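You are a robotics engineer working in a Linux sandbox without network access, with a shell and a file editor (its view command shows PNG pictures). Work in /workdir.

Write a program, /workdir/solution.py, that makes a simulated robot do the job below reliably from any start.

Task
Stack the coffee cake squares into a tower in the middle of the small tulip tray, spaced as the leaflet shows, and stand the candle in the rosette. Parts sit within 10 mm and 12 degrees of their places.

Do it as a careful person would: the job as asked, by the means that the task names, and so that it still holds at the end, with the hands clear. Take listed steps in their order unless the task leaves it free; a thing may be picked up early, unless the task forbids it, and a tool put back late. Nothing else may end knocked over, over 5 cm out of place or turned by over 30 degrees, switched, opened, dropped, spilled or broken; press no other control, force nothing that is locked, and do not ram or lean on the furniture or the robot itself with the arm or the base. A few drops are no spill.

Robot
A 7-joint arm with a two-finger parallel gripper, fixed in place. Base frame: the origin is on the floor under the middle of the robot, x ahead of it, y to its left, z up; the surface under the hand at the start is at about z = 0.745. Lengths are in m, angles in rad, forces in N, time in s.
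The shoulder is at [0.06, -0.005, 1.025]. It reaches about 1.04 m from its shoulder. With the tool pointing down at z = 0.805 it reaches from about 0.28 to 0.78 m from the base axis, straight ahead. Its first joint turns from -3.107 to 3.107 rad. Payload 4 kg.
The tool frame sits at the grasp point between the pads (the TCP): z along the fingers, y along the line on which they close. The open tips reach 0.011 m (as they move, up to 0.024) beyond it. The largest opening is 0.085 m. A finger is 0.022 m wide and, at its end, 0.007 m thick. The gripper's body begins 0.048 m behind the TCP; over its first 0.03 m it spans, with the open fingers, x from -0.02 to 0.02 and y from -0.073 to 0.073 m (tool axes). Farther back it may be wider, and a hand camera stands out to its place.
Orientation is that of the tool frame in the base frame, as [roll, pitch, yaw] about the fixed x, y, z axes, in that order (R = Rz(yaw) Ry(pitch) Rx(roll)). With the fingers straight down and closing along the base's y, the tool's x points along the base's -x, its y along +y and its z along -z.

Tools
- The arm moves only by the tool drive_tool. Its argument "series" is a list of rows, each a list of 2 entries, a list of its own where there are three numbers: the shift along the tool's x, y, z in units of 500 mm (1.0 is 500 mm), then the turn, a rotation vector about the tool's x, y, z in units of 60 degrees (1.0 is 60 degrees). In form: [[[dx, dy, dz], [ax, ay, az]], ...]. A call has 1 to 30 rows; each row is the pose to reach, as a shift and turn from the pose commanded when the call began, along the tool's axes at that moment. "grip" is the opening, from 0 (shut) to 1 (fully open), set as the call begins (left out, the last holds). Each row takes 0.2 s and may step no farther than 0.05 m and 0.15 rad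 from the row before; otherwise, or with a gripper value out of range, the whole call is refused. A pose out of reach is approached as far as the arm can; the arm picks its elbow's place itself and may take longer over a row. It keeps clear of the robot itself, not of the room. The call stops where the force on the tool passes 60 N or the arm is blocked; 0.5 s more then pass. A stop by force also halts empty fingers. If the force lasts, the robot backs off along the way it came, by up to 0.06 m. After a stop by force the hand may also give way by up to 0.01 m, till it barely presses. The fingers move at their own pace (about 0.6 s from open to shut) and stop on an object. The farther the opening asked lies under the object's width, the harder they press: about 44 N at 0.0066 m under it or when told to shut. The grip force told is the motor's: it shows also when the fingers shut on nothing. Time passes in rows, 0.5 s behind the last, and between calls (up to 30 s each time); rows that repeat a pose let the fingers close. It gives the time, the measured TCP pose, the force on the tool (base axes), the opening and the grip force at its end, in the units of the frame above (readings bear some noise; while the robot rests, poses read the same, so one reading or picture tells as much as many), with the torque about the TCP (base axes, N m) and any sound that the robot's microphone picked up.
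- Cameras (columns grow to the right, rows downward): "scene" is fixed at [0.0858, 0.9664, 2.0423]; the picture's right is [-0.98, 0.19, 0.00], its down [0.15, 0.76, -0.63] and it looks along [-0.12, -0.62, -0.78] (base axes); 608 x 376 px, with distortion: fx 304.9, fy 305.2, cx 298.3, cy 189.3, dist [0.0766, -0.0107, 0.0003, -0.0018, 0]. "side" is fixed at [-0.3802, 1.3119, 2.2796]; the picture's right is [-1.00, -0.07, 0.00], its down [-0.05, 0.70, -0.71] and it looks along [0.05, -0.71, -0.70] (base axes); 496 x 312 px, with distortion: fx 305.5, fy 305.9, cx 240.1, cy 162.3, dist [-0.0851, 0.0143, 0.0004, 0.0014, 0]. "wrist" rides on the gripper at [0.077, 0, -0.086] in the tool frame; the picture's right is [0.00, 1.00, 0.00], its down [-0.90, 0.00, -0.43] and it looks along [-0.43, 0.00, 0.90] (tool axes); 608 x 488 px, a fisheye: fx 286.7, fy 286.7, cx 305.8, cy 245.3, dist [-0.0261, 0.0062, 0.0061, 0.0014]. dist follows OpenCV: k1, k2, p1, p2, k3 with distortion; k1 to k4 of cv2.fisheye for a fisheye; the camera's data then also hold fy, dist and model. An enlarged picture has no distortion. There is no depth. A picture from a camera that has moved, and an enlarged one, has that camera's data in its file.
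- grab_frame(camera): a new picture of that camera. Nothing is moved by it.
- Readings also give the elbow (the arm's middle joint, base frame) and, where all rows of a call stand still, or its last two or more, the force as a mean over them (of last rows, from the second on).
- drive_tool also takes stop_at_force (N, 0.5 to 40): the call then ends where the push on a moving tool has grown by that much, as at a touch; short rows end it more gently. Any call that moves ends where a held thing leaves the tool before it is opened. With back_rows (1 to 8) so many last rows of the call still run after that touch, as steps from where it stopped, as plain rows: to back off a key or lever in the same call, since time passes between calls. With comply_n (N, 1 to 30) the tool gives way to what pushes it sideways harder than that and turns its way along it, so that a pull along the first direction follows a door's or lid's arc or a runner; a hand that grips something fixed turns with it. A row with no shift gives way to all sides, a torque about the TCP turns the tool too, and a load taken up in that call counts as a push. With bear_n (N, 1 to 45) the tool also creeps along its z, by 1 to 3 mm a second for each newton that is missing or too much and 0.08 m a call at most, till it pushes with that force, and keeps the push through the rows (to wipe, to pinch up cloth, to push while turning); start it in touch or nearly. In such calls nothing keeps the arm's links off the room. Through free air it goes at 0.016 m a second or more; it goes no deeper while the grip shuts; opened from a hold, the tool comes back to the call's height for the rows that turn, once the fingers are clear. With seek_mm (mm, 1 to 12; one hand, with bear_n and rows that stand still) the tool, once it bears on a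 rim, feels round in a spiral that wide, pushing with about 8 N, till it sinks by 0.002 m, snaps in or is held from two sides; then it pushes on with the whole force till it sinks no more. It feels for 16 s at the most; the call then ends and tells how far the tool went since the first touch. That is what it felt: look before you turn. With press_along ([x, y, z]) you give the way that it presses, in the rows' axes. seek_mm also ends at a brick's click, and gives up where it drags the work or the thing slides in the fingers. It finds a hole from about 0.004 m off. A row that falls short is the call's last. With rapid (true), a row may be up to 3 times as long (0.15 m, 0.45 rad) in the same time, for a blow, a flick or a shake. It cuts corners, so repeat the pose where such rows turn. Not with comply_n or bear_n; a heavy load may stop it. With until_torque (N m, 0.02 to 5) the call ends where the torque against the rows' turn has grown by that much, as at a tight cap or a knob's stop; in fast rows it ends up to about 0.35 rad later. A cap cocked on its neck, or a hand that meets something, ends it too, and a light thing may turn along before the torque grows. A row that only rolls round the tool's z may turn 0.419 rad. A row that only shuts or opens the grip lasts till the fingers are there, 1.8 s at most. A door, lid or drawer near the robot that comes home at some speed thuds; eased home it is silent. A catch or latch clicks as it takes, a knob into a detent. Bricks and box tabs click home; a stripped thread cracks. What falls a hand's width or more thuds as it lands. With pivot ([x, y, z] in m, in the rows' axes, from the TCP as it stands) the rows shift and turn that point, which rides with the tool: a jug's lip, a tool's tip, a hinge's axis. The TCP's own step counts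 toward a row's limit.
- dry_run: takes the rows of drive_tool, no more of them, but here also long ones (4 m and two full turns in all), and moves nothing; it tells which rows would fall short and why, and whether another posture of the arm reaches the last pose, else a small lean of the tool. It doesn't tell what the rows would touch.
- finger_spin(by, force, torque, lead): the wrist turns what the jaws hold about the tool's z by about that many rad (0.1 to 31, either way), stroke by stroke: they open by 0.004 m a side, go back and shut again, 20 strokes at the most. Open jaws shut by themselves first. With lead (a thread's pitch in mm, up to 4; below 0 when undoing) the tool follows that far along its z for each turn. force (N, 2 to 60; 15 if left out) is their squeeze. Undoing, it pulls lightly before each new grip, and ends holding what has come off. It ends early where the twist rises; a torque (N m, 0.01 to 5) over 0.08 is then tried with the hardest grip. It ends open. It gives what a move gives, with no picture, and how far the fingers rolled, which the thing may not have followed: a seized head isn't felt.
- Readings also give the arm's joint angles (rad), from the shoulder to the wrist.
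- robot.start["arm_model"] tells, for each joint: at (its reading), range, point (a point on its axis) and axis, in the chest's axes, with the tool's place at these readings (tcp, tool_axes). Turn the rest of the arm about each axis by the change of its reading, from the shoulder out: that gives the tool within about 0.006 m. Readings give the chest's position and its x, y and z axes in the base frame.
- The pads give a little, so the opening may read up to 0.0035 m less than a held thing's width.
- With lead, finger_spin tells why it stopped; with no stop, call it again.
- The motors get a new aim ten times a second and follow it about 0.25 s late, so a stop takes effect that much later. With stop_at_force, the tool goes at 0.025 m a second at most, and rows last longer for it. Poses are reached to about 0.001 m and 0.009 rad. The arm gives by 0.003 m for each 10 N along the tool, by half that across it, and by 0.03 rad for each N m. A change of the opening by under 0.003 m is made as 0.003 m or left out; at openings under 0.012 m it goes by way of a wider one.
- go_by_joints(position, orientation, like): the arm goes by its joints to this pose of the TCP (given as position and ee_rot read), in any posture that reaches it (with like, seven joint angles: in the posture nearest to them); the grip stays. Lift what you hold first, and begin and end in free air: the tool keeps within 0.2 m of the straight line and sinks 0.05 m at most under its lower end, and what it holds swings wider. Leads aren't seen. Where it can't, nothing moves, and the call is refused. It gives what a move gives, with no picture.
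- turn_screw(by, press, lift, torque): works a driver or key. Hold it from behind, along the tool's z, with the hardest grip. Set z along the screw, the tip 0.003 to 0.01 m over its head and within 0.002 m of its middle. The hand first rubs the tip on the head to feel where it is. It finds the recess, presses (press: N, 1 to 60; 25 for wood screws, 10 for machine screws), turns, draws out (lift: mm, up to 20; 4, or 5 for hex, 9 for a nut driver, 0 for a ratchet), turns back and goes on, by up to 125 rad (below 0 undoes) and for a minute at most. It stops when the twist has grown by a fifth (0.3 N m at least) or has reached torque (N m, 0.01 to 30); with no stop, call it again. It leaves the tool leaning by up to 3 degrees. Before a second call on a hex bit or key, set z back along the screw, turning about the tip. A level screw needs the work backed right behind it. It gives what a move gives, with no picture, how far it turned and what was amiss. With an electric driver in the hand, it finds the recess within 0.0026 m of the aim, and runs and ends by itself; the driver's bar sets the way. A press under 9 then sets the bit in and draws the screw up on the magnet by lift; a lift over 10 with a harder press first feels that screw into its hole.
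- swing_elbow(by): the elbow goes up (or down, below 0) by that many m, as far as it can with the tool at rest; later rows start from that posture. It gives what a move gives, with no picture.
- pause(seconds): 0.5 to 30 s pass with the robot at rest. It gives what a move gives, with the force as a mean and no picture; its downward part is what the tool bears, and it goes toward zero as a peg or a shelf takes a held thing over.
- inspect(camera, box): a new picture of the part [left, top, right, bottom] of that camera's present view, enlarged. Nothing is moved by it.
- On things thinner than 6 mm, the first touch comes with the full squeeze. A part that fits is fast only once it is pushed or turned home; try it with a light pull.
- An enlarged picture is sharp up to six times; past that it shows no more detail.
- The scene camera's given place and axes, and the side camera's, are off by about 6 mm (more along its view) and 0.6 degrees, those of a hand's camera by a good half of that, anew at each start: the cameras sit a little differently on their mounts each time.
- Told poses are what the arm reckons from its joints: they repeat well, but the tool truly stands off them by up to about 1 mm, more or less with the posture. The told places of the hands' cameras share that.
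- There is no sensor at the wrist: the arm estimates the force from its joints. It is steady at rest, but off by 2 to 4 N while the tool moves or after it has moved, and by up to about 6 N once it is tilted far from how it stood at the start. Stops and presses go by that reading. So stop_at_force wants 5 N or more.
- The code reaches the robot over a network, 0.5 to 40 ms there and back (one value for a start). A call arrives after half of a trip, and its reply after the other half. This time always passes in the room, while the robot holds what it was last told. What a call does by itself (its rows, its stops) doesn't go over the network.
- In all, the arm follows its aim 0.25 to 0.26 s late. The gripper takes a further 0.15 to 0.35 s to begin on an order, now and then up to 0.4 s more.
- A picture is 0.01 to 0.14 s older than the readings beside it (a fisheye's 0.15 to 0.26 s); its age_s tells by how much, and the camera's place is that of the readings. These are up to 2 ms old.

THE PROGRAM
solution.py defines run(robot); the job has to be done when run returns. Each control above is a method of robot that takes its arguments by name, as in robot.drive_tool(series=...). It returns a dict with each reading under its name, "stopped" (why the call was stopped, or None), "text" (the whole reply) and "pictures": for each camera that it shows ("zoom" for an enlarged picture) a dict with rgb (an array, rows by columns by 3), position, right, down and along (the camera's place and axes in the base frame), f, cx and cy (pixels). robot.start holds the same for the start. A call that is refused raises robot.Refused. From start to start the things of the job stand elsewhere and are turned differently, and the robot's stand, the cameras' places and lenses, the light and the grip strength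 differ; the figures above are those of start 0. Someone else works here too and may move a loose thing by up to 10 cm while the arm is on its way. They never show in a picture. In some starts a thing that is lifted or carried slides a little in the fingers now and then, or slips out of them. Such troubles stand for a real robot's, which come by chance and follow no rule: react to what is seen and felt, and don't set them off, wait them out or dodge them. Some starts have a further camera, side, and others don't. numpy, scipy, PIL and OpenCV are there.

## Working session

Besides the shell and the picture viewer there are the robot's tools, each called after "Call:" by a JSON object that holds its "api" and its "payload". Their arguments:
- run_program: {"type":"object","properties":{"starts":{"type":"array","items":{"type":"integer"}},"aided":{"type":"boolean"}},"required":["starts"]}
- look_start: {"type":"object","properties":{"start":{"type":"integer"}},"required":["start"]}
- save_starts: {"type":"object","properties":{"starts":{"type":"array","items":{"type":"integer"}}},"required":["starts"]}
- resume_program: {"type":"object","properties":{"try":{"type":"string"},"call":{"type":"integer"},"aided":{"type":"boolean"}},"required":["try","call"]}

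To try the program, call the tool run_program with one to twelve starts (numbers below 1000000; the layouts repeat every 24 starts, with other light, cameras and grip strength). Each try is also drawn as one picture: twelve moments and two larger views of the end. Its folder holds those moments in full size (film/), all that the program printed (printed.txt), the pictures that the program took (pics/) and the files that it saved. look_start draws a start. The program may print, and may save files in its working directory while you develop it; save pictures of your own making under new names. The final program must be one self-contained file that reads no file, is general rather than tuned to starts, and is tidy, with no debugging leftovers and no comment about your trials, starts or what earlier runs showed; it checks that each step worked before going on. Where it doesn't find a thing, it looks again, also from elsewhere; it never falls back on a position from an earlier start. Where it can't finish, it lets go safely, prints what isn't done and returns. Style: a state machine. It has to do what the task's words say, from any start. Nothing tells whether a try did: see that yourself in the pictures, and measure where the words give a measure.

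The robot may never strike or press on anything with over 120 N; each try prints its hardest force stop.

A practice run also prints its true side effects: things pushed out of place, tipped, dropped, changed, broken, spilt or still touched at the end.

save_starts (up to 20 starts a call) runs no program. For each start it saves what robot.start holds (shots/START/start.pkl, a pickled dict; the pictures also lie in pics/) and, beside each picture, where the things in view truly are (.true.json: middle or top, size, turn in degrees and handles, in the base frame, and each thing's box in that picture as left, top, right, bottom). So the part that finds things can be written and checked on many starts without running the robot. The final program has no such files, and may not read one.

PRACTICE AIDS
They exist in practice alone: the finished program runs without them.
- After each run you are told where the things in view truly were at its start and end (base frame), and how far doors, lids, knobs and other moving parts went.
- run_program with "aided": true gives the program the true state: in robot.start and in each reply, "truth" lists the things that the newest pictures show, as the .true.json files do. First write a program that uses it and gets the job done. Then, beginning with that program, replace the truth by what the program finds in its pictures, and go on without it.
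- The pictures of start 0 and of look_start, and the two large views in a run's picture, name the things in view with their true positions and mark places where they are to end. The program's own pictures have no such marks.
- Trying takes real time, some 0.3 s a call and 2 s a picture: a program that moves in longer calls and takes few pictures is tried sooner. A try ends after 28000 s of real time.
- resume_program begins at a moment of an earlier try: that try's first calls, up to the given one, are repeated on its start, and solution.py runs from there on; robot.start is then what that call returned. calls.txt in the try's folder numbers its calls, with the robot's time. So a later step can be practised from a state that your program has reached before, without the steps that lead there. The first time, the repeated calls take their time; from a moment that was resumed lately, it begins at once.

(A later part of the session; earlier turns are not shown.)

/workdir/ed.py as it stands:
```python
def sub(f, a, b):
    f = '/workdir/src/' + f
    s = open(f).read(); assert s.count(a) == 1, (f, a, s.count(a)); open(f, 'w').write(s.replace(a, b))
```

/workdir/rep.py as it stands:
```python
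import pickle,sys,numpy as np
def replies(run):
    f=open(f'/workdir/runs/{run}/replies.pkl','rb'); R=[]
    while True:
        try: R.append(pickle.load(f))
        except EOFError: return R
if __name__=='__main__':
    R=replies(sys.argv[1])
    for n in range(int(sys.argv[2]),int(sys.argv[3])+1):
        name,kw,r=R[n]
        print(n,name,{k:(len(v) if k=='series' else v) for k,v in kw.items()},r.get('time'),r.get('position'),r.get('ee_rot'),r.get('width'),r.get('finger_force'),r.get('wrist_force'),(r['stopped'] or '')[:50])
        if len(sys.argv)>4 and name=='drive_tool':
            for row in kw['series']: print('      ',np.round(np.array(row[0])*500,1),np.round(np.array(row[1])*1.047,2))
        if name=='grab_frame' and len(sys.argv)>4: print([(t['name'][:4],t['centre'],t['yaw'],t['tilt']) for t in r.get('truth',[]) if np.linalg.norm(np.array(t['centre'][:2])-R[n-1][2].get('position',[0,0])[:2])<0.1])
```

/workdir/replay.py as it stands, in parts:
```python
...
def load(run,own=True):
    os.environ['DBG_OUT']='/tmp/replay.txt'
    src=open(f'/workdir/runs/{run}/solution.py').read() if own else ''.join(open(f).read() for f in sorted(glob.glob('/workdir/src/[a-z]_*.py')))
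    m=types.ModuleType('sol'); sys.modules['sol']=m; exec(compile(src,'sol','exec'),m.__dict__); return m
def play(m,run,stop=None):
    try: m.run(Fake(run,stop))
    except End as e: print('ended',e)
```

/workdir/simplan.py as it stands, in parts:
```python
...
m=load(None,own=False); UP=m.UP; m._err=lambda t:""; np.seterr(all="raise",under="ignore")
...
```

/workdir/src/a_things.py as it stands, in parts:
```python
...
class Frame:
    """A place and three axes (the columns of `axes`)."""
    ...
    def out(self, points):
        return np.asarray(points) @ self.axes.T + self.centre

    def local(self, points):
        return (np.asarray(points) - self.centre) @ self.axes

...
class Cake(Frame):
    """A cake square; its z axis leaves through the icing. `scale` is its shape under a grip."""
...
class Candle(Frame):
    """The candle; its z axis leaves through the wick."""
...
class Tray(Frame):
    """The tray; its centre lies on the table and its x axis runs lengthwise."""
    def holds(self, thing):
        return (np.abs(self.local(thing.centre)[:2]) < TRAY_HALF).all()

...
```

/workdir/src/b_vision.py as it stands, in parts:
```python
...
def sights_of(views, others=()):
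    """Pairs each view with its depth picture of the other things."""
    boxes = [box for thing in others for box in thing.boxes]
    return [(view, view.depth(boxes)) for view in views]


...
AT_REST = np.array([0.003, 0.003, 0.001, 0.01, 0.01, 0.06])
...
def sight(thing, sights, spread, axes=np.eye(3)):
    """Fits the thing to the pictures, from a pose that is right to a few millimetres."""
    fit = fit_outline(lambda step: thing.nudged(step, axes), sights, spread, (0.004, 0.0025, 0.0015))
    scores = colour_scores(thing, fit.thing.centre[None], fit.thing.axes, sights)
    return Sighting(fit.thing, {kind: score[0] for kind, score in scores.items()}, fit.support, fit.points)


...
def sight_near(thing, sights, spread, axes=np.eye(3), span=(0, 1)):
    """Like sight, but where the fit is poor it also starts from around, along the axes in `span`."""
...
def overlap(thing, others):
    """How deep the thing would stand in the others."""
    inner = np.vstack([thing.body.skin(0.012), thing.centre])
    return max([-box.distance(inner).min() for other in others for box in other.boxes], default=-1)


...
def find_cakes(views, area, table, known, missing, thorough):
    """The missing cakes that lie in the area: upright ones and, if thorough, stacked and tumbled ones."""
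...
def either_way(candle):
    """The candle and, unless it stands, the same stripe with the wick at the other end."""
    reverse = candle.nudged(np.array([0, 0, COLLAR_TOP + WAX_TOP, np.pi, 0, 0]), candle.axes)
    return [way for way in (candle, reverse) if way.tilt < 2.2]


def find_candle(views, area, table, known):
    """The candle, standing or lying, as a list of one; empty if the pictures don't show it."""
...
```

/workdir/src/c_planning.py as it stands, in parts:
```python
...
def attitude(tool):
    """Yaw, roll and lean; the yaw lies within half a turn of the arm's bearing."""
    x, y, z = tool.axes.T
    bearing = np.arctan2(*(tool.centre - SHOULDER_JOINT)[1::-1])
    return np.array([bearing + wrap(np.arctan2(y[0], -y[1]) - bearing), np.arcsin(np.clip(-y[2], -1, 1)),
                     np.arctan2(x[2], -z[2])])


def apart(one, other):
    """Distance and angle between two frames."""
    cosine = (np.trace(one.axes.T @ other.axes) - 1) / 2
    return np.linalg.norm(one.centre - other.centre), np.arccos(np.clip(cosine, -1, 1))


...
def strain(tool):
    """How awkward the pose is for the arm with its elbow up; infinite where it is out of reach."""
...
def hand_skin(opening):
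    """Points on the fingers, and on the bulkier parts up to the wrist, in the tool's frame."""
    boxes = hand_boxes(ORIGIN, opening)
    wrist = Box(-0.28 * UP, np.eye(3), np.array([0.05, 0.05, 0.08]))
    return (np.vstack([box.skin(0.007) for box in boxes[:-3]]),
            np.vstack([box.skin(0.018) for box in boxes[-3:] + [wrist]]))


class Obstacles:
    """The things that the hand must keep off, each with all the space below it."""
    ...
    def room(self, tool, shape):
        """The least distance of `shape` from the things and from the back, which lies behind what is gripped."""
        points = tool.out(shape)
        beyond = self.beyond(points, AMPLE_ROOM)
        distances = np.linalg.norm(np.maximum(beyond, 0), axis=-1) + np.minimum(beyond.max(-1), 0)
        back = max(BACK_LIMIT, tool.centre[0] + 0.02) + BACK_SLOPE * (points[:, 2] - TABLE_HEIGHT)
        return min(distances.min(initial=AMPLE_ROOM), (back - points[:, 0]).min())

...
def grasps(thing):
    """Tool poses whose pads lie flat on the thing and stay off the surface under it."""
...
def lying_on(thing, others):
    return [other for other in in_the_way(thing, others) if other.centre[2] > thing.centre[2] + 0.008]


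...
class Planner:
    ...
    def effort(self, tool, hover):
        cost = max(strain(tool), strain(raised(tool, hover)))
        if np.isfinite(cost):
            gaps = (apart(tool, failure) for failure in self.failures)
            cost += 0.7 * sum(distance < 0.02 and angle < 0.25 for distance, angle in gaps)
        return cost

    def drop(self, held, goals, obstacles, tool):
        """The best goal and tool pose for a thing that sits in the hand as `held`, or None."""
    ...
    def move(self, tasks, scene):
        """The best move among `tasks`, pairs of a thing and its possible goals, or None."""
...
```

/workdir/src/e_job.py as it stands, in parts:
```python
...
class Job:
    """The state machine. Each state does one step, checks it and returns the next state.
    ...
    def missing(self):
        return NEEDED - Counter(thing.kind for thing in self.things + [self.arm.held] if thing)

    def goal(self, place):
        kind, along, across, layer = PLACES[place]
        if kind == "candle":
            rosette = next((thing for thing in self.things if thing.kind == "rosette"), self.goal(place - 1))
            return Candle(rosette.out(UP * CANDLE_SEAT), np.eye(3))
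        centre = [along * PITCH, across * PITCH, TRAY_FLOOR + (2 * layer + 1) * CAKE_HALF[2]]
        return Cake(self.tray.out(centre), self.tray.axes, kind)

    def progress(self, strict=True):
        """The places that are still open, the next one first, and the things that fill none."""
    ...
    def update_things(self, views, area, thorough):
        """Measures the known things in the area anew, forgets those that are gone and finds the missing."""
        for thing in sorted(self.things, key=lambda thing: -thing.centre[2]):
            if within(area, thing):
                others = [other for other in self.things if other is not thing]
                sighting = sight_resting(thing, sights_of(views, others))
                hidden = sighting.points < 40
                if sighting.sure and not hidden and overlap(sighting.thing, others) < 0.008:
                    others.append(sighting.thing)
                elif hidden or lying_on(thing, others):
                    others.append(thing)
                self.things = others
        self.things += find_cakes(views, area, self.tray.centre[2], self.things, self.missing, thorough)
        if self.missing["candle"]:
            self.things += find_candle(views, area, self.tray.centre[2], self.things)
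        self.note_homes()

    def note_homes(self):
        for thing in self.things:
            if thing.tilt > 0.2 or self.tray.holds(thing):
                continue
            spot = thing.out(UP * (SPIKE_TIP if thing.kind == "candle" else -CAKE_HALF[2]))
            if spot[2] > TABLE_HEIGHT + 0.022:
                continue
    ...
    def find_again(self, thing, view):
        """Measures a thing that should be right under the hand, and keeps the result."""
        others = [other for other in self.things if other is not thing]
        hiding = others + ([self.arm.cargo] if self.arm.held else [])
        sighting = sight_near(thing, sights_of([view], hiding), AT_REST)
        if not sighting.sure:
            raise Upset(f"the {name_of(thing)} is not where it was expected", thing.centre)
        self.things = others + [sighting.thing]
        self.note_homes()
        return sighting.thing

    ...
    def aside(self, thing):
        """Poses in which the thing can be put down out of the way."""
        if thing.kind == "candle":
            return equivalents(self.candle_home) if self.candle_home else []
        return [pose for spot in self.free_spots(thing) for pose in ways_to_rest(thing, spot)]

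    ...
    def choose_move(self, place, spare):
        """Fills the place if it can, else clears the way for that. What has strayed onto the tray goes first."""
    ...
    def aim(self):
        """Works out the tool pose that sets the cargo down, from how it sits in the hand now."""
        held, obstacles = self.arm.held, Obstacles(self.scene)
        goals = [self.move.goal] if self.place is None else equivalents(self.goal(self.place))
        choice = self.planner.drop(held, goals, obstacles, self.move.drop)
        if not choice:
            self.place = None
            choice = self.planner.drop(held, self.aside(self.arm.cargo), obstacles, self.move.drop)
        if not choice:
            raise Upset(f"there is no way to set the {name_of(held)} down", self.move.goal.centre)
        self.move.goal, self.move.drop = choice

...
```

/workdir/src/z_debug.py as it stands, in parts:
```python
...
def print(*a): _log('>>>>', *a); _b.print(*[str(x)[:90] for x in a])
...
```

```bash
cd /workdir; grep -n "FAULT" runs/037_start3001/out.txt | tail -1; n=$(grep -n "FAULT" runs/037_start3001/out.txt | tail -1 | cut -d: -f1); tail -n +$n runs/037_start3001/out.txt | grep -v "^      \(choco\|white\|coffe\) " | cut -c1-210 | head -90
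```

```text
297:FAULT drop at [0.5948, 0.0304, 0.8917]
FAULT drop at [0.5948, 0.0304, 0.8917]
     !! call 389 drive_tool the held thing left the tool [] 0.0444 0.1 [-0.2, 1.2, -1.4]
     fingers True 0.0444 0.0
     last evidence c0.31 s0.52 n50
>>>> carry: the coffee square slipped out of the fingers
[393 552s] search [594.8  30.4 745. ]
   tray tray [590 -60 745] y-4 t0 err [-0.1  0.5  0.5] y-0 (true tilt 0)
   missing {}
MOVE 10 None ('coffe [558 -27 802] y-5 t0 err [-0.6 -0.2 -1.5] y0 (true tilt 0)', 'grasp', [-0.08, 0.0, 0.0], 0.062, 'drop', [-0.79, -0.0, -0.0], np.float64(0.0))
[402 570s] approach
     seen coffe [560 -26 803] y-5 t0 err [ 1.1  0.5 -0.1] y-0 (true tilt 0) c0.83 s0.99 n56
     seen coffe [560 -27 803] y-5 t1 err [1.1 0.5 0.2] y-0 (true tilt 0) c0.94 s1.00 n56
     seen coffe [560 -27 804] y-5 t1 err [1.4 0.3 0.6] y0 (true tilt 0) c0.95 s0.98 n56
[409 586s] grip
     fingers True 0.0453 1.5
     !! call 415 drive_tool stopped in row 1: the held thing left the tool; the commande [] 0.0453 1.8 [-0.2, 0.5, -2.4]
     fingers True 0.0453 1.2
[419 596s] carry
[421 600s] lower
     held coffe [ 492 -374  831] y-45 t0 err [ 0.8 -0.4  0.1] y0 (true tilt 1) in hand [-0.4 -0.4 19.8] c0.83 s1.00 n45 0.0453 1.5
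     held coffe [ 492 -375  779] y45 t0 err [ 0.7 -1.1  0.5] y-0 (true tilt 1) in hand [-0.1 -0.3 19.6] c0.83 s1.00 n45 0.0453 0.9
[427 606s] release
     fingers True 0.052 0.0
[433 613s] check
     seen coffe [ 492 -374  773] y-45 t0 err [ 1.1 -1.3  0.4] y0 (true tilt 0) c0.89 s0.96 n56
MOVE 9 None ('coffe [609  62 780] y-26 t89 err [ 1.5 -0.  -2.2] y2 (true tilt 90)', 'grasp', [2.63, -0.53, -0.55], 0.054, 'drop', [-0.0, -0.0, 0.49], np.float64(3.64))
[434 613s] approach
     seen coffe [607  62 781] y-26 t89 err [-1.4  0.  -0.5] y2 (true tilt 90) c0.85 s0.91 n56
     seen coffe [606  62 782] y-27 t89 err [-1.7  0.1 -0.3] y1 (true tilt 90) c0.82 s0.92 n56
     !! call 442 drive_tool stopped in row 1: the force on the tool changed by as much a [] 0.0552 0.1 [-1.8, -0.4, 3.7]
     last evidence c0.82 s0.92 n56
>>>> approach: the arm was stopped (stopped in row 1: the force on the tool changed by as much as was asked; the commanded pose now lies on the row's line, as far along as the tool got)
[442 629s] search [590.5  53.8 745. ]
   tray tray [590 -60 745] y-4 t0 err [0.2 0.6 0.5] y-0 (true tilt 0)
      roset [656 248 772] y-6 t0 err [ 0.7  2.1 -1.3] y0 (true tilt 0)
   missing {}
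MOVE 9 None ('coffe [607  64 781] y-22 t88 err [ 1.9  0.4 -1.2] y3 (true tilt 90)', 'grasp', [-0.44, 0.58, 0.55], 0.054, 'drop', [0.79, -0.0, -0.49], np.float64(4.49))
[452 648s] approach
     seen coffe [606  64 782] y-22 t88 err [ 1.5 -0.3  0.1] y3 (true tilt 90) c0.92 s0.93 n32
     seen coffe [606  63 783] y-21 t88 err [ 1.2 -0.5  1.5] y4 (true tilt 90) c0.90 s0.91 n32
     !! call 459 drive_tool stopped in row 1: the force on the tool changed by as much a [] 0.0552 0.2 [-0.4, 0.7, 1.9]
     last evidence c0.90 s0.91 n32
>>>> approach: the arm was stopped (stopped in row 1: the force on the tool changed by as much as was asked; the commanded pose now lies on the row's line, as far along as the tool got)
[459 661s] search [590.   52.4 745. ]
   tray tray [590 -61 745] y-4 t0 err [-0.   0.5  0.5] y-0 (true tilt 0)
      roset [656 248 771] y-6 t0 err [ 0.8  2.3 -1.7] y0 (true tilt 0)
   missing {}
MOVE 9 None ('coffe [602  66 781] y-19 t88 err [ 1.5 -0.  -1.8] y2 (true tilt 89)', 'grasp', [-0.4, 0.59, 0.55], 0.054, 'drop', [0.79, -0.0, -0.48], np.float64(5.52))
[470 685s] approach
     seen coffe [602  66 782] y-18 t88 err [ 1.   0.2 -1. ] y3 (true tilt 89) c0.92 s0.88 n32
     seen coffe [602  66 783] y-18 t88 err [ 0.8 -0.4  0.1] y3 (true tilt 89) c0.91 s0.90 n32
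     !! call 477 drive_tool stopped in row 1: the force on the tool changed by as much a [] 0.0552 0.1 [0.2, -1.6, 1.0]
     last evidence c0.91 s0.90 n32
>>>> approach: the arm was stopped (stopped in row 1: the force on the tool changed by as much as was asked; the commanded pose now lies on the row's line, as far along as the tool got)
[477 700s] search [584.9  52.5 745. ]
   tray tray [590 -60 745] y-4 t0 err [0.  0.5 0.5] y-0 (true tilt 0)
      roset [655 248 772] y-5 t0 err [ 0.4  1.9 -0.7] y1 (true tilt 0)
   missing {}
MOVE 9 None ('coffe [601  67 782] y-16 t88 err [ 1.5 -0.1 -0.9] y2 (true tilt 89)', 'grasp', [-0.37, 0.57, 0.7], 0.062, 'drop', [0.79, -0.0, -0.32], np.float64(5.54))
[490 725s] approach
     seen coffe [600  67 783] y-15 t88 err [ 0.6 -0.4 -0.1] y3 (true tilt 89) c0.92 s0.97 n32
     seen coffe [600  66 784] y-16 t87 err [ 0.9 -0.6  0.5] y2 (true tilt 89) c0.92 s0.96 n31
     !! call 498 drive_tool stopped in row 1: the force on the tool changed by as much a [] 0.0621 0.0 [-0.1, 1.0, 2.6]
     last evidence c0.92 s0.96 n31
>>>> approach: the arm was stopped (stopped in row 1: the force on the tool changed by as much as was asked; the commanded pose now lies on the row's line, as far along as the tool got)
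[498 742s] search [584.1  60.6 745. ]
   tray tray [590 -61 745] y-4 t0 err [0.3 0.5 0.5] y-0 (true tilt 0)
      roset [655 248 773] y-6 t0 err [ 0.2  1.6 -0.1] y0 (true tilt 0)
   missing {}
MOVE 5 None ('coffe [594  68 781] y-12 t88 err [ 1.6 -0.1 -1.2] y2 (true tilt 90)', 'grasp', [-0.29, 0.62, 0.3], 0.062, 'drop', [1.57, -0.0, -0.72], np.float64(4.83))
[511 769s] approach
     seen coffe [594  68 781] y-12 t88 err [ 1.8 -0.3 -1. ] y2 (true tilt 90) c0.95 s0.78 n45
     seen coffe [594  66 782] y-13 t88 err [ 1.8 -1.8 -0. ] y1 (true tilt 90) c0.94 s0.70 n41
     !! call 518 drive_tool stopped in row 1: the force on the tool changed by as much a [] 0.0633 0.2 [-0.9, -0.3, 1.3]
     last evidence c0.94 s0.70 n41
>>>> approach: the arm was stopped (stopped in row 1: the force on the tool changed by as much as was asked; the commanded pose now lies on the row's line, as far along as the tool got)
[518 784s] search [583.9  54.4 745. ]
   tray tray [590 -60 745] y-4 t0 err [0.3 0.5 0.5] y-0 (true tilt 0)
      roset [656 248 772] y-5 t0 err [ 0.8  2.  -0.9] y1 (true tilt 0)
   missing {}
MOVE 5 None None
[528 804s] wind_up
>>>> Not done: white in layer 1, coffee in layer 2, coffee in layer 2, coffee in layer 2, coffee in layer 2, rosette in layer 3, candle in layer 4
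calls 530 time 816.6 real 766
```

```bash
cd /workdir && n=$(grep -n "FAULT" runs/037_start3003/out.txt | tail -1 | cut -d: -f1); tail -n +$n runs/037_start3003/out.txt | cut -c1-210 | head -60
```

```text
FAULT drop at [0.5776, 0.0657, 0.9292]
     !! call 620 drive_tool the held thing left the tool [] 0.0444 0.0 [0.2, 0.7, -2.9]
     fingers True 0.0444 0.0
     last evidence c0.17 s0.75 n42
>>>> carry: the rosette square slipped out of the fingers
[624 902s] search [577.6  65.7 745. ]
   tray tray [575  34 745] y3 t0 err [-1.1 -0.6  0.2] y0 (true tilt 0)
      coffe [544   0 803] y4 t0 err [-0.8 -1.1  0.2] y0 (true tilt 0)
      coffe [538  67 802] y3 t0 err [-0.8 -1.1 -0.5] y-0 (true tilt 0)
      coffe [607   4 803] y3 t0 err [-1.1 -1.4  0.2] y0 (true tilt 0)
      white [510  30 766] y3 t0 err [-1.4 -1.4 -1. ] y-1 (true tilt 0)
      white [569 101 766] y3 t0 err [-1.1 -1.  -1.1] y0 (true tilt 0)
      white [577 -33 766] y4 t0 err [-1.5 -2.  -0.8] y1 (true tilt 0)
      choco [506  95 766] y3 t0 err [-1.3 -1.2 -1.2] y-0 (true tilt 0)
      white [640  36 766] y2 t0 err [-1.  -0.7 -1.3] y-1 (true tilt 0)
      choco [513 -35 766] y3 t0 err [-1.3 -1.7 -1. ] y-0 (true tilt 0)
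      choco [642 -27 765] y3 t0 err [-0.4 -2.  -1.7] y-0 (true tilt 0)
      choco [573  34 765] y3 t0 err [-0.6 -0.3 -1.6] y-0 (true tilt 0)
      choco [633 103 765] y3 t0 err [-0.8 -0.1 -1.6] y0 (true tilt 0)
   missing {'coffee': 1, 'rosette': 1}
[633 921s] search [640.   34.4 745. ]
   tray tray [574  34 745] y3 t0 err [-1.7 -0.7  0.2] y0 (true tilt 0)
      coffe [607   4 803] y3 t0 err [-1.2 -1.2 -0.1] y-0 (true tilt 0)
      coffe [544   0 803] y3 t0 err [-1.1 -0.9 -0.3] y-1 (true tilt 0)
      coffe [538  66 804] y3 t0 err [-0.6 -1.9  1.2] y-0 (true tilt 0)
      white [576 -33 766] y3 t0 err [-1.9 -2.1 -1. ] y0 (true tilt 0)
      white [509  30 765] y4 t0 err [-2.1 -1.3 -2.1] y-0 (true tilt 0)
      choco [512 -35 766] y3 t0 err [-1.6 -1.7 -1.3] y0 (true tilt 0)
      white [569 101 766] y4 t0 err [-1.1 -1.3 -0.9] y1 (true tilt 0)
      choco [505  95 765] y3 t0 err [-1.9 -1.1 -2. ] y-0 (true tilt 0)
      white [639  36 765] y3 t0 err [-1.7 -0.7 -1.9] y-0 (true tilt 0)
      choco [573  34 765] y3 t0 err [-1.1 -0.4 -1.6] y-0 (true tilt 0)
      choco [641 -26 764] y4 t0 err [-1.2 -1.5 -3.1] y1 (true tilt 0)
   missing {'chocolate': 1, 'coffee': 1, 'rosette': 1}
[643 946s] search [420.   34.4 745. ]
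   tray tray [576  35 745] y3 t0 err [-0.  -0.3  0.2] y0 (true tilt 0)
      coffe [539  67 802] y3 t0 err [ 0.1 -0.6 -0.9] y-0 (true tilt 0)
      coffe [608   4 803] y4 t0 err [-0.3 -0.9 -0.5] y1 (true tilt 0)
      coffe [545   0 803] y3 t0 err [-0.4 -0.7 -0.4] y-1 (true tilt 0)
      white [570 102 767] y3 t0 err [-0.4 -0.4 -0. ] y0 (true tilt 0)
      white [577 -32 767] y4 t0 err [-0.9 -1.3  0.1] y1 (true tilt 0)
      choco [513 -34 766] y3 t0 err [-0.7 -1.3 -1.1] y0 (true tilt 0)
      choco [574  34 765] y3 t0 err [ 0.5 -0.  -1.6] y-0 (true tilt 0)
      choco [506  95 766] y3 t0 err [-0.7 -0.9 -1.3] y-0 (true tilt 0)
      white [510  30 766] y4 t0 err [-0.7 -0.8 -1.4] y-0 (true tilt 0)
   missing {'chocolate': 1, 'coffee': 1, 'rosette': 1}
[653 972s] search [640.  304.4 745. ]
   missing {'coffee': 1, 'rosette': 1}
[663 997s] search [420.  304.4 745. ]
   missing {'coffee': 1, 'rosette': 1}
[673 1020s] search [ 640.  -235.6  745. ]
      candl [ 731 -274  809] y-6 t0
   missing {'coffee': 1, 'rosette': 1}
[682 1043s] search [ 420.  -235.6  745. ]
   missing {'coffee': 1, 'rosette': 1}
[693 1066s] search [640.  484.4 745. ]
   missing {'coffee': 1, 'rosette': 1}
[703 1090s] search [ 640.  -415.6  745. ]
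      candl [ 731 -274  810] y-6 t1 err [-0.3  0.4  0.5] y-6 (true tilt 0)
   missing {'coffee': 1, 'rosette': 1}
```

```bash
cd /workdir && n=$(grep -n "FAULT" runs/037_start3100/out.txt | tail -1 | cut -d: -f1); tail -n +$n runs/037_start3100/out.txt | grep -v "^      \(choco\|white\|coffe\) \|seen \(choco\|white\|coffe\)\|held \(choco\|white\|coffe\)\|tray c0\|fingers True 0.0[45]\|^\[.*\(grip\|carry\|lower\|release\|check\|approach\)\|missing {}\|tray tray" | cut -c1-190 | head -64
```

```text
FAULT drop at [0.6023, -0.1336, 0.9805]
     !! call 641 drive_tool the held thing left the tool [] 0.0081 0.0 [0.2, -0.5, 1.9]
     fingers True 0.0081 0.1
     last evidence c0.00 s0.44 n32
>>>> carry: the candle slipped out of the fingers
[645 949s] search [ 602.3 -133.6  745. ]
      roset [578 -62 838] y1 t0 err [ 0.7  0.4 -1.4] y-1 (true tilt 0)
      candl [ 592 -132  790] y16 t93 err [ 0.1  0.5 -0.1] y25 (true tilt 92)
MOVE 14 None ('roset [578 -62 838] y1 t0 err [ 0.7  0.4 -1.4] y-1 (true tilt 0)', 'grasp', [0.03, -0.0, 0.0], 0.062, 'drop', [-0.79, -0.0, -0.0], np.float64(0.01))
     seen roset [579 -62 839] y1 t0 err [ 1.8 -0.3  0. ] y-1 (true tilt 0) c0.93 s0.92 n56
     seen roset [579 -62 839] y1 t1 err [ 1.8 -0.3  0.2] y-1 (true tilt 0) c0.82 s0.89 n56
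     seen roset [579 -62 840] y2 t1 err [ 1.9 -0.2  0.7] y-0 (true tilt 0) c0.84 s0.86 n56
     held roset [ 574 -366  831] y45 t1 err [ 0.5 -0.2 -0.1] y1 (true tilt 1) in hand [-1.1  0.  20.1] c0.81 s0.95 n43 0.0451 1.8
     held roset [ 575 -367  780] y45 t0 err [ 1.4 -0.7 -0.1] y-0 (true tilt 1) in hand [-0.5  0.1 20.4] c0.82 s0.98 n43 0.0451 2.2
     seen roset [ 576 -367  774] y44 t0 err [ 1.7 -0.6  0.7] y-1 (true tilt 0) c0.93 s1.00 n56
MOVE 13 None ('candl [ 592 -132  790] y16 t93 err [ 0.1  0.5 -0.1] y25 (true tilt 92)', 'grasp', [-0.04, -0.0, -0.1], 0.034, 'drop', [-0.0, -0.0, -0.1], np.float64(2.18))
     seen candl [ 592 -132  790] y16 t93 err [ 0.   0.4 -0.1] y25 (true tilt 92) c0.91 s0.98 n50
     seen candl [ 592 -132  790] y16 t93 err [0.  0.2 0. ] y25 (true tilt 92) c0.87 s0.97 n50
     !! call 687 drive_tool stopped in row 2: the force on the tool changed by as much a [] 0.034 0.1 [0.2, -0.7, 2.3]
     last evidence c0.87 s0.97 n50
>>>> approach: the arm was stopped (stopped in row 2: the force on the tool changed by as much as was asked; the commanded pose now lies on the row's line, as far along as the tool got)
[687 1013s] search [ 577.1 -140.6  745. ]
      candl [ 592 -132  791] y18 t94 err [ 0.1 -0.1  0.5] y26 (true tilt 92)
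MOVE 13 None ('candl [ 592 -132  791] y18 t94 err [ 0.1 -0.1  0.5] y26 (true tilt 92)', 'grasp', [-0.06, -0.0, 0.0], 0.034, 'drop', [0.0, -0.0, 0.0], np.float64(1.79))
     seen candl [ 592 -132  790] y18 t94 err [-0.1  0.   0.2] y26 (true tilt 92) c0.91 s0.95 n50
     seen candl [ 592 -132  791] y18 t94 err [-0.  -0.   0.5] y26 (true tilt 92) c0.91 s0.99 n50
     !! call 704 drive_tool stopped in row 2: the force on the tool changed by as much a [] 0.034 0.1 [-0.1, -1.3, 2.5]
     last evidence c0.91 s0.99 n50
>>>> approach: the arm was stopped (stopped in row 2: the force on the tool changed by as much as was asked; the commanded pose now lies on the row's line, as far along as the tool got)
[704 1045s] search [ 575.8 -140.3  745. ]
      candl [ 592 -133  790] y17 t94 err [ 0.1 -0.5  0.2] y25 (true tilt 92)
MOVE 13 None ('candl [ 592 -133  790] y17 t94 err [ 0.1 -0.5  0.2] y25 (true tilt 92)', 'grasp', [-0.08, -0.0, -0.1], 0.034, 'drop', [-0.0, -0.0, -0.1], np.float64(2.23))
     seen candl [ 592 -133  790] y16 t94 err [-0.  -0.6  0.2] y24 (true tilt 92) c0.91 s0.99 n50
     seen candl [ 592 -133  791] y16 t94 err [ 0.2 -0.3  0.7] y24 (true tilt 92) c0.83 s0.98 n50
     seen candl [ 593 -132  792] y16 t94 err [ 0.7 -0.4  1.7] y24 (true tilt 92) c0.81 s0.94 n50
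     fingers True 0.01 18.5
     held candl [649 268 831] y19 t93 err [ 0.6 -0.1  1.2] y19 (true tilt 92) in hand [17.5  0.3 17.2] c0.54 s0.97 n40 0.01 18.9
     held candl [648 268 783] y22 t94 err [1.3 0.2 1.9] y22 (true tilt 92) in hand [17.5  0.3 16.6] c0.56 s0.97 n40 0.01 18.5
     fingers True 0.024 0.1
[741 1101s] search [648.8 268.6 745. ]
      candl [648 268 760] y-32 t94 err [ 0.1 -0.1 -0.2] y-32 (true tilt 92)
MOVE 13 13 ('roset [ 576 -367  774] y44 t0 err [ 1.7 -0.6  0.7] y-1 (true tilt 0)', 'grasp', [-0.8, 0.0, 0.0], 0.062, 'drop', [0.02, -0.0, 0.0], np.float64(0.01))
     seen roset [ 575 -366  774] y44 t0 err [ 1.4 -0.4  0.7] y-1 (true tilt 0) c0.94 s0.99 n56
     seen roset [ 575 -366  773] y45 t1 err [ 1.4 -0.3  0.3] y-0 (true tilt 0) c0.89 s0.99 n56
     seen roset [ 575 -366  773] y44 t1 err [ 1.2 -0.4 -0.1] y-1 (true tilt 0) c0.88 s0.96 n56
     held roset [579 -61 899] y2 t0 err [ 2.  -0.2  0.2] y-0 (true tilt 1) in hand [ 0.2 -0.  20. ] c0.76 s0.89 n45 0.0448 2.3
     held roset [579 -62 848] y1 t0 err [1.5 0.2 0.6] y-1 (true tilt 1) in hand [ 0.1 -0.3 19.4] c0.78 s0.87 n45 0.0448 2.1
     seen roset [579 -61 840] y2 t0 err [ 1.8 -0.2  0.8] y-0 (true tilt 0) c0.93 s0.94 n56 misfit 0.07
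[778 1157s] search [578.7 -61.7 745. ]
      roset [578 -62 837] y1 t0 err [ 0.6 -0.6 -1.6] y-1 (true tilt 0)
MOVE 14 14 ('candl [648 268 760] y-32 t94 err [ 0.1 -0.1 -0.2] y-32 (true tilt 92)', 'grasp', [3.14, -0.0, -0.3], 0.034, 'drop', [-1.46, -0.0, 1.34], np.float64(1.04))
     seen candl [648 268 760] y-32 t94 err [-0.5 -0.1 -0.1] y-32 (true tilt 92) c0.91 s0.96 n54
     seen candl [648 268 760] y-33 t94 err [-0.1  0.2  0.3] y-33 (true tilt 92) c0.91 s0.96 n54
     seen candl [650 268 761] y-32 t94 err [ 2.3 -0.2  0.4] y-32 (true tilt 92) c0.91 s0.85 n54
     fingers True 0.01 18.5
     held candl [577 -62 979] y-0 t1 err [-0.4 -1.3 -1. ] y-15 (true tilt 2) in hand [16.9  0.3 17.4] c0.90 s0.91 n30 0.01 18.7
     last evidence c0.39 s0.83 n2
>>>> lower: the rosette square is not where it was expected
[806 1218s] search [577.6 -61.6 745. ]
     held candl [541 -93 955] y19 t74 err [0.1 0.5 0.4] y-25 (true tilt 72) in hand [17.2  0.1 16.3] c0.80 s0.90 n31 0.01 18.6
     held candl [ 607 -100  922] y14 t74 err [-0.4 -0.2  1.3] y-26 (true tilt 72) in hand [17.4  0.1 16. ] c0.91 s0.88 n32 0.01 18.8
     held candl [615 -31 956] y14 t75 err [ 0.3 -0.3  1.8] y-28 (true tilt 72) in hand [17.2  0.1 15.3] c0.84 s0.95 n31 0.01 18.4
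     held candl [550 -22 921] y11 t74 err [ 0.3 -0.   1.4] y-27 (true tilt 72) in hand [17.5  0.4 15.4] c0.91 s0.87 n31 0.01 18.9
      roset [578 -61 836] y1 t0 err [ 0.7 -0.4 -2.8] y-1 (true tilt 0)
```

```bash
cd /workdir && n=$(grep -n "FAULT" runs/037_start3101/out.txt | tail -1 | cut -d: -f1); tail -n +$n runs/037_start3101/out.txt | grep -v "^      \(choco\|white\|coffe\|roset\) \|seen \(choco\|white\|coffe\)\|held \(choco\|white\|coffe\)\|tray c0\|fingers True 0.0[45]\|^\[\|missing {}\|tray tray" | cut -c1-180 | head -60
```

```text
FAULT drop at [0.623, -0.1992, 0.958]
     !! call 540 drive_tool the held thing left the tool [] 0.0075 0.1 [-1.6, 0.6, -0.2]
     fingers True 0.0075 0.1
     last evidence c0.00 s0.56 n26
>>>> carry: the candle slipped out of the fingers
      candl [ 624 -205  766] y2 t50 err [ -3.9  15.6 -13.6] y-33 (true tilt 122)
MOVE 14 14 ('candl [ 624 -205  766] y2 t50 err [ -3.9  15.6 -13.6] y-33 (true tilt 122)', 'grasp', [-1.31, -0.0, -0.3], 0.034, 'drop', [-0.7, -0.0, 0.58], np.float64(2.0))
     seen candl [ 624 -201  766] y3 t50 err [ -4.9  19.5 -13.7] y-32 (true tilt 122) c0.91 s0.72 n53
     seen candl [ 623 -200  765] y3 t50 err [ -5.3  20.7 -14.3] y-32 (true tilt 122) c0.91 s0.72 n54
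     last evidence c0.78 s0.58 n23
>>>> approach: the candle is not where it was expected
      candl [ 625 -206  766] y2 t53 err [ -3.6  15.1 -12.8] y-33 (true tilt 122)
MOVE 14 14 ('candl [ 625 -206  766] y2 t53 err [ -3.6  15.1 -12.8] y-33 (true tilt 122)', 'grasp', [1.82, -0.0, 0.1], 0.034, 'drop', [1.4, 0.0, -0.82], np.float64(2.4))
     seen candl [ 624 -206  765] y1 t52 err [ -3.8  15.6 -14.4] y-34 (true tilt 122) c0.91 s0.69 n54
     seen candl [ 625 -207  764] y1 t52 err [ -3.7  14.5 -15.7] y-34 (true tilt 122) c0.91 s0.73 n54
     !! call 577 drive_tool stopped in row 3: the force on the tool changed by as much a [] 0.0336 0.2 [-1.9, 1.4, 3.0]
     last evidence c0.91 s0.73 n54
>>>> approach: the arm was stopped (stopped in row 3: the force on the tool changed by as much as was asked; the commanded pose now lies on the row's line, as far along as the tool
   missing {'candle': 1}
      candl [ 625 -203  768] y3 t49 err [ -3.6  17.7 -12.3] y-32 (true tilt 122)
MOVE 14 14 ('candl [ 625 -203  768] y3 t49 err [ -3.6  17.7 -12.3] y-32 (true tilt 122)', 'grasp', [1.81, -0.0, -0.3], 0.034, 'drop', [1.33, 0.0, -1.15], np.float64(1.22))
     seen candl [ 624 -206  766] y3 t48 err [ -4.   14.8 -13.5] y-32 (true tilt 122) c0.91 s0.80 n53
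     seen candl [ 624 -207  766] y4 t48 err [ -4.1  13.7 -14. ] y-31 (true tilt 122) c0.91 s0.81 n53
     seen candl [ 624 -208  766] y5 t48 err [ -4.   13.1 -13.5] y-30 (true tilt 122) c0.91 s0.72 n53
     fingers True 0.0099 3.9
     !! call 607 drive_tool stopped in row 5: the held thing left the tool; the commande [] 0.0075 0.0 [-0.6, 0.2, 1.9]
     fingers True 0.0075 0.0
     last evidence c0.00 s0.48 n29
>>>> grip: the candle slipped out of the fingers
      candl [ 655 -176  761] y17 t69 err [-10.7  17.5  -6.5] y-17 (true tilt 105)
MOVE 14 14 ('candl [ 655 -176  761] y17 t69 err [-10.7  17.5  -6.5] y-17 (true tilt 105)', 'grasp', [-1.03, -0.0, -0.2], 0.034, 'drop', [1.64, -0.0, 1.0], np.float64(0.96))
     seen candl [ 654 -174  761] y18 t69 err [-12.3  19.5  -6.6] y-16 (true tilt 105) c0.90 s0.87 n31
     seen candl [ 653 -174  760] y18 t69 err [-12.9  19.4  -7. ] y-16 (true tilt 105) c0.90 s0.90 n31
     seen candl [ 653 -173  760] y18 t69 err [-13.2  20.7  -7.4] y-16 (true tilt 105) c0.90 s0.93 n30
     fingers True 0.0099 2.4
     held candl [580 -57 979] y-30 t2 err [  0.   -1.3 -25.4] y-40 (true tilt 174) in hand [-8.4  0.1 30.2] c0.88 s0.67 n18 0.0099 2.5
     last evidence c0.59 s1.00 n5
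>>>> lower: the rosette square is not where it was expected
     held candl [567 -39 940] y14 t54 err [ 13.  -17.4 -13.7] y-25 (true tilt 119) in hand [-8.   0.3 29.8] c0.78 s0.65 n23 0.0099 1.7
     held candl [598 -42 941] y20 t55 err [-17.  -13.8 -12. ] y-23 (true tilt 119) in hand [-8.1 -0.3 28.6] c0.76 s0.63 n19 0.0099 3.4
     held candl [596 -74 940] y9 t38 err [-10.9  15.4 -13.6] y-32 (true tilt 120) in hand [-8.2 -1.2 28.1] c0.91 s0.63 n26 0.0099 2.9
     held candl [563 -74 946] y17 t42 err [ 13.3  13.1 -15.6] y-28 (true tilt 120) in hand [-6.6  0.1 29.8] c0.58 s0.73 n17 0.0099 2.8
     held candl [583 -60 977] y31 t5 err [ -3.3  -4.9 -21.6] y-38 (true tilt 162) in hand [-6.1 -0.1 28.1] c0.52 s0.68 n21 0.0099 1.8
     last evidence c0.00 s1.00 n3
>>>> lower: the rosette square is not where it was expected
     held candl [569 -40 949] y7 t35 err [ 12.1 -16.7  -5.7] y-31 (true tilt 119) in hand [-9.6  0.8 19.6] c0.91 s0.83 n12 0.0099 2.8
     held candl [598 -45 953] y11 t35 err [-15.3 -14.2  -3.1] y-32 (true tilt 119) in hand [-9.5  1.  16.5] c0.91 s0.80 n13 0.0099 3.0
     held candl [601 -83 940] y10 t35 err [-5.8  8.1 -9.5] y-31 (true tilt 120) in hand [ 1.  -0.1 23.5] c0.91 s0.78 n14 0.0099 3.0
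     held candl [553 -84 956] y14 t34 err [2.  3.1 0.1] y-31 (true tilt 120) in hand [ 7.4  0.1 14.2] c0.91 s0.91 n11 0.0099 2.6
     held candl [581 -60 982] y0 t1 err [-3.3 -2.8  3.8] y-39 (true tilt 154) in hand [10.3  0.3  8.9] c0.91 s0.78 n16 0.0099 2.8
     last evidence c0.43 s1.00 n2
>>>> lower: the rosette square is not where it was expected
     held candl [557 -24 949] y7 t35 err [ 0.1 -0.7  7. ] y-32 (true tilt 119) in hand [11.4  0.3  7.2] c0.38 s0.71 n14 0.0099 3.0
     held candl [614 -31 962] y12 t34 err [ 0.7 -0.8  6. ] y-31 (true tilt 119) in hand [11.6  0.3  8.3] c0.91 s0.67 n15 0.0099 2.7
     held candl [607 -91 949] y9 t33 err [-0.4 -0.3  7.9] y-32 (true tilt 119) in hand [11.9  0.4  6.1] c0.91 s0.74 n16 0.0099 2.9
     held candl [548 -87 965] y13 t31 err [-2.1 -0.6  8.3] y-32 (true tilt 119) in hand [13.1  0.3  5.7] c0.77 s0.89 n18 0.0099 2.4
     held candl [583 -59 978] y30 t1 err [-0.2 -2.4 11.4] y-39 (true tilt 150) in hand [14.8  0.1  4.1] c0.90 s0.88 n17 0.0099 2.3
     last evidence c0.00 s0.37 n12
>>>> lower: the rosette square is not where it was expected
     held candl [559 -28 958] y8 t35 err [ 2.3 -4.3 19.9] y-31 (true tilt 120) in hand [ 7.7 -0.2 -5.3] c0.91 s0.82 n17 0.0099 2.1
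```

```bash
cd /workdir && cat replay.py; for r in 034_start112 034_start22 034_start23 035_start21 033_start2100 032_start20; do grep -A12 "held candl" runs/$r/out.txt | grep "seen roset" | sed 's/.*(true tilt [0-9]*)//' | tr '\n' ' '; echo; done; grep "MOVE.*candl" runs/033_start2100/out.txt | cut -c1-200
```

```text
"""replay.py RUN [own]: runs the run's (or the current) program on the recorded replies."""
import sys,os,glob,cv2,numpy as np,types
from rep import replies
class End(BaseException): pass
class Fake:
    class Refused(Exception): pass
    def __init__(s,run,stop=None):
        s.R=replies(run); s.n=0; s.start=s.R[0][2]; s.stop=stop
        s.files=iter(sorted(f for f in glob.glob(f'/workdir/runs/{run}/pics/*_wrist.png') if not f.endswith('/000_wrist.png')))
    def __getattr__(s,name):
        def f(**kw):
            s.n+=1
            if s.n>=len(s.R) or s.R[s.n][0]!=name or (s.stop and s.n>s.stop): raise End(s.n,name)
            r=dict(s.R[s.n][2])
            if name=='grab_frame':
                s.file=next(s.files); r['pictures']={'wrist':dict(r['pictures']['wrist'],rgb=cv2.imread(s.file)[:,:,::-1].copy())}
            return r
        return f
def load(run,own=True):
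    os.environ['DBG_OUT']='/tmp/replay.txt'
    src=open(f'/workdir/runs/{run}/solution.py').read() if own else ''.join(open(f).read() for f in sorted(glob.glob('/workdir/src/[a-z]_*.py')))
    m=types.ModuleType('sol'); sys.modules['sol']=m; exec(compile(src,'sol','exec'),m.__dict__); return m
def play(m,run,stop=None):
    try: m.run(Fake(run,stop))
    except End as e: print('ended',e)
 c0.92 s1.00 n64  c0.93 s0.99 n64  c0.90 s0.98 n56  c0.90 s0.97 n63 
 c0.92 s0.97 n55  c0.89 s0.95 n64 
 c0.92 s0.99 n51  c0.91 s0.90 n56 
 c0.92 s0.99 n53  c0.89 s0.93 n56 
 c0.94 s0.94 n64  c0.91 s0.89 n64 
 c0.92 s1.00 n60  c0.89 s0.94 n61 
MOVE 14 14 ('candl [ 727 -369  810] y7 t1 err [ 1.  -2.6 -0.1] y7 (true tilt 0)', 'grasp', [2.09, -0.0, -0.42], 0.034, 'drop', [0.92, 0.01, -0.4], np.float64(0.21))
MOVE 14 14 ('candl [ 665 -228  790] y0 t27 err [-0.1 -1.3 -0.5] y-42 (true tilt 28)', 'grasp', [-1.53, 0.0, -0.1], 0.034, 'drop', [1.09, 0.0, -0.58], np.float64(0.66))
```

```bash
cd /workdir && python - <<'E'
from ed import sub
sub('e_job.py','''        """Measures the known things in the area anew, forgets those that are gone and finds the missing."""
        for thing in sorted(self.things, key=lambda thing: -thing.centre[2]):
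''','''        """Measures the known things in the area anew, forgets those that are gone and finds the missing."""
        table, unseen = self.tray.centre[2], []
        for thing in sorted(self.things, key=lambda thing: -thing.centre[2]):
''')
sub('e_job.py','''                    others.append(thing)
                self.things = others
        self.things += find_cakes(views, area, self.tray.centre[2], self.things, self.missing, thorough)
        if self.missing["candle"]:
            self.things += find_candle(views, area, self.tray.centre[2], self.things)
''','''                    others.append(thing)
                else:
                    unseen.append(thing)
                self.things = others
        self.things += find_cakes(views, area, table, self.things, self.missing, thorough)
        covered = [thing for thing in unseen if self.missing[thing.kind] and overlap(thing, self.things) < 0.008]
        if covered:
            wanted = self.missing - Counter(thing.kind for thing in covered)
            covers = find_cakes(views, area, table, self.things + covered, wanted, thorough)
            self.things += covers + [thing for thing in covered if lying_on(thing, covers)]
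        if self.missing["candle"]:
            self.things += find_candle(views, area, table, self.things)
''')
sub('e_job.py','''        """Measures a thing that should be right under the hand, and keeps the result."""
        others = [other for other in self.things if other is not thing]
        hiding = others + ([self.arm.cargo] if self.arm.held else [])
        sighting = sight_near(thing, sights_of([view], hiding), AT_REST)
''','''        """Measures a thing that should be right under the hand, unless the cargo hides it, and keeps the result."""
        others = [other for other in self.things if other is not thing]
        sights = sights_of([view], others + ([self.arm.cargo] if self.arm.held else []))
        if self.arm.held and sight(thing, sights, AT_REST).points < 24:
            return thing
        sighting = sight_near(thing, sights, AT_REST)
''')
sub('b_vision.py','way.tilt < 2.2','way.tilt < 2.6')
sub('e_job.py','''            choice = self.planner.drop(held, self.aside(self.arm.cargo), obstacles, self.move.drop)
''','''            choice = (self.planner.drop(held, self.aside(self.arm.cargo), obstacles, self.move.drop)
                      or self.planner.drop(held, [self.move.thing], obstacles, self.move.grasp))
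''')
E
cat > st.py <<'E'
"""st.py RUN: replay own program, pickle the job's belief at each choose_move."""
import sys,pickle,numpy as np
from replay import *
run=sys.argv[1]; m=load(run); S=[]
g=m.Job.choose_move
def f(s,p,sp):
    d=lambda t:t and (getattr(t,'kind','tray'),t.centre,t.axes)
    S.append(dict(n=m._R.n,things=[d(t) for t in s.things],tray=d(s.tray),homes=list(s.home_spots),ch=d(s.candle_home),stuck=d(s.stuck),fail=[(t.centre,t.axes) for t in s.planner.failures]))
    pickle.dump(S,open(f'v/{run}.state','wb')); return g(s,p,sp)
m.Job.choose_move=f
play(m,run); print(len(S))
E
export OMP_NUM_THREADS=1 OPENBLAS_NUM_THREADS=1; time python st.py 037_start3001 | tail -3
```

```text
approach: the arm was stopped (stopped in row 1: the force on the tool changed by as much 
Not done: white in layer 1, coffee in layer 2, coffee in layer 2, coffee in layer 2, coffe
21
real	0m28.380s
user	0m28.120s
sys	0m0.144s
```

```bash
cd /workdir && cat > ls_.py <<'E'
from simplan import *
import pickle
def job(run,k):
    s=pickle.load(open(f'v/{run}.state','rb'))[k]; j=m.Job(R)
    mk=lambda d:d and (m.Tray(d[1],d[2]) if d[0]=='tray' else m.Candle(d[1],d[2]) if d[0]=='candle' else m.Cake(d[1],d[2],d[0]))
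    j.things=[mk(d) for d in s['things']]; j.tray=mk(s['tray']); j.home_spots=s['homes']; j.candle_home=mk(s['ch']); j.stuck=mk(s['stuck']); j.planner.failures=[m.Frame(*f) for f in s['fail']]
    return j
def show(j):
    op,sp=j.progress(); j.choose_move(op[0],sp); mv=j.move
    print('  ',op[0],j.place,*(mv and (mv.thing.kind,mv.thing.centre*1e3,'t%.0f'%np.degrees(mv.thing.tilt),'->',mv.goal.centre*1e3,'t%.0f'%np.degrees(mv.goal.tilt),np.round(m.attitude(mv.grasp),2).tolist(),np.round(m.attitude(mv.drop),2).tolist(),'%.2f'%mv.cost) or ['none']))
E
python - <<'E'
from ls_ import *
j=job('037_start3001',-1)
for t in j.things:
    if j.tray.holds(t): print(t.kind,j.tray.local(t.centre)*1e3,np.round(t.axes[2],2).tolist())
c=[t for t in j.things if t.tilt>1][0]
near=[o for o in j.things if o is not c and m.apart(c,o)[0]<.1]
for name,scene in (('all',[o for o in j.scene if o is not c]),('nonear',[o for o in j.scene if o is not c and o not in near])):
  ob=m.Obstacles(scene)
  for g in m.grasps(c):
    if np.isfinite(m.strain(g)) and abs(m.attitude(g)[2])<.35:
        f,b=m.hand_skin(.062); print(name,np.round(m.attitude(g),2).tolist(),round(j.planner.effort(g,.06),2),round(ob.room(g,f)*1e3,1),round(ob.room(g,b)*1e3,1),round(g.out(b)[:,2].min(),3))
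print([np.round(m.attitude(g),2).tolist() for g in m.grasps(c)][::17])
E
```

```text
coffee [135.5   4.7  38.2] [0.83, 0.56, 0.05]
white [  1.5 -67.3  21.7] [0.0, -0.0, 1.0]
white [80.7 -9.4 19.8] [0.0, 0.0, 1.0]
chocolate [ 64.2 -64.1  20. ] [-0.0, 0.0, 1.0]
white [-1.  65.3 20.8] [0.0, 0.0, 1.0]
white [-67.9   0.5  20.3] [0.0, 0.0, 1.0]
chocolate [63.4 66.  19.7] [0.0, -0.0, 1.0]
chocolate [-1.1  1.6 19.8] [0.0, 0.0, 1.0]
chocolate [-65.2 -63.8  20.2] [0.0, 0.0, 1.0]
chocolate [-65.9  66.1  19.6] [-0.0, -0.0, 1.0]
all [-0.15, 0.59, -0.0] 0.2 -12.1 8.0 0.799
all [-0.15, 0.59, 0.1] 0.2 -12.1 8.0 0.798
all [-0.15, 0.59, 0.2] 0.92 -11.7 8.0 0.797
all [-0.15, 0.59, 0.3] 0.94 -10.7 8.0 0.794
all [-0.15, 0.59, -0.1] 0.2 -11.9 8.0 0.798
all [-0.15, 0.59, -0.2] 0.2 -11.8 8.0 0.797
all [-0.15, 0.59, -0.3] 0.22 -11.9 8.0 0.794
nonear [-0.15, 0.59, -0.0] 0.2 8.0 8.0 0.799
nonear [-0.15, 0.59, 0.1] 0.2 8.0 8.0 0.798
nonear [-0.15, 0.59, 0.2] 0.92 8.0 8.0 0.797
nonear [-0.15, 0.59, 0.3] 0.94 8.0 8.0 0.794
nonear [-0.15, 0.59, -0.1] 0.2 8.0 8.0 0.798
nonear [-0.15, 0.59, -0.2] 0.2 8.0 8.0 0.797
nonear [-0.15, 0.59, -0.3] 0.22 8.0 8.0 0.794
[[-0.05, -0.98, 0.0], [3.09, 0.98, -0.0], [2.99, -0.59, 0.0], [-0.15, 0.59, -0.0]]
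```

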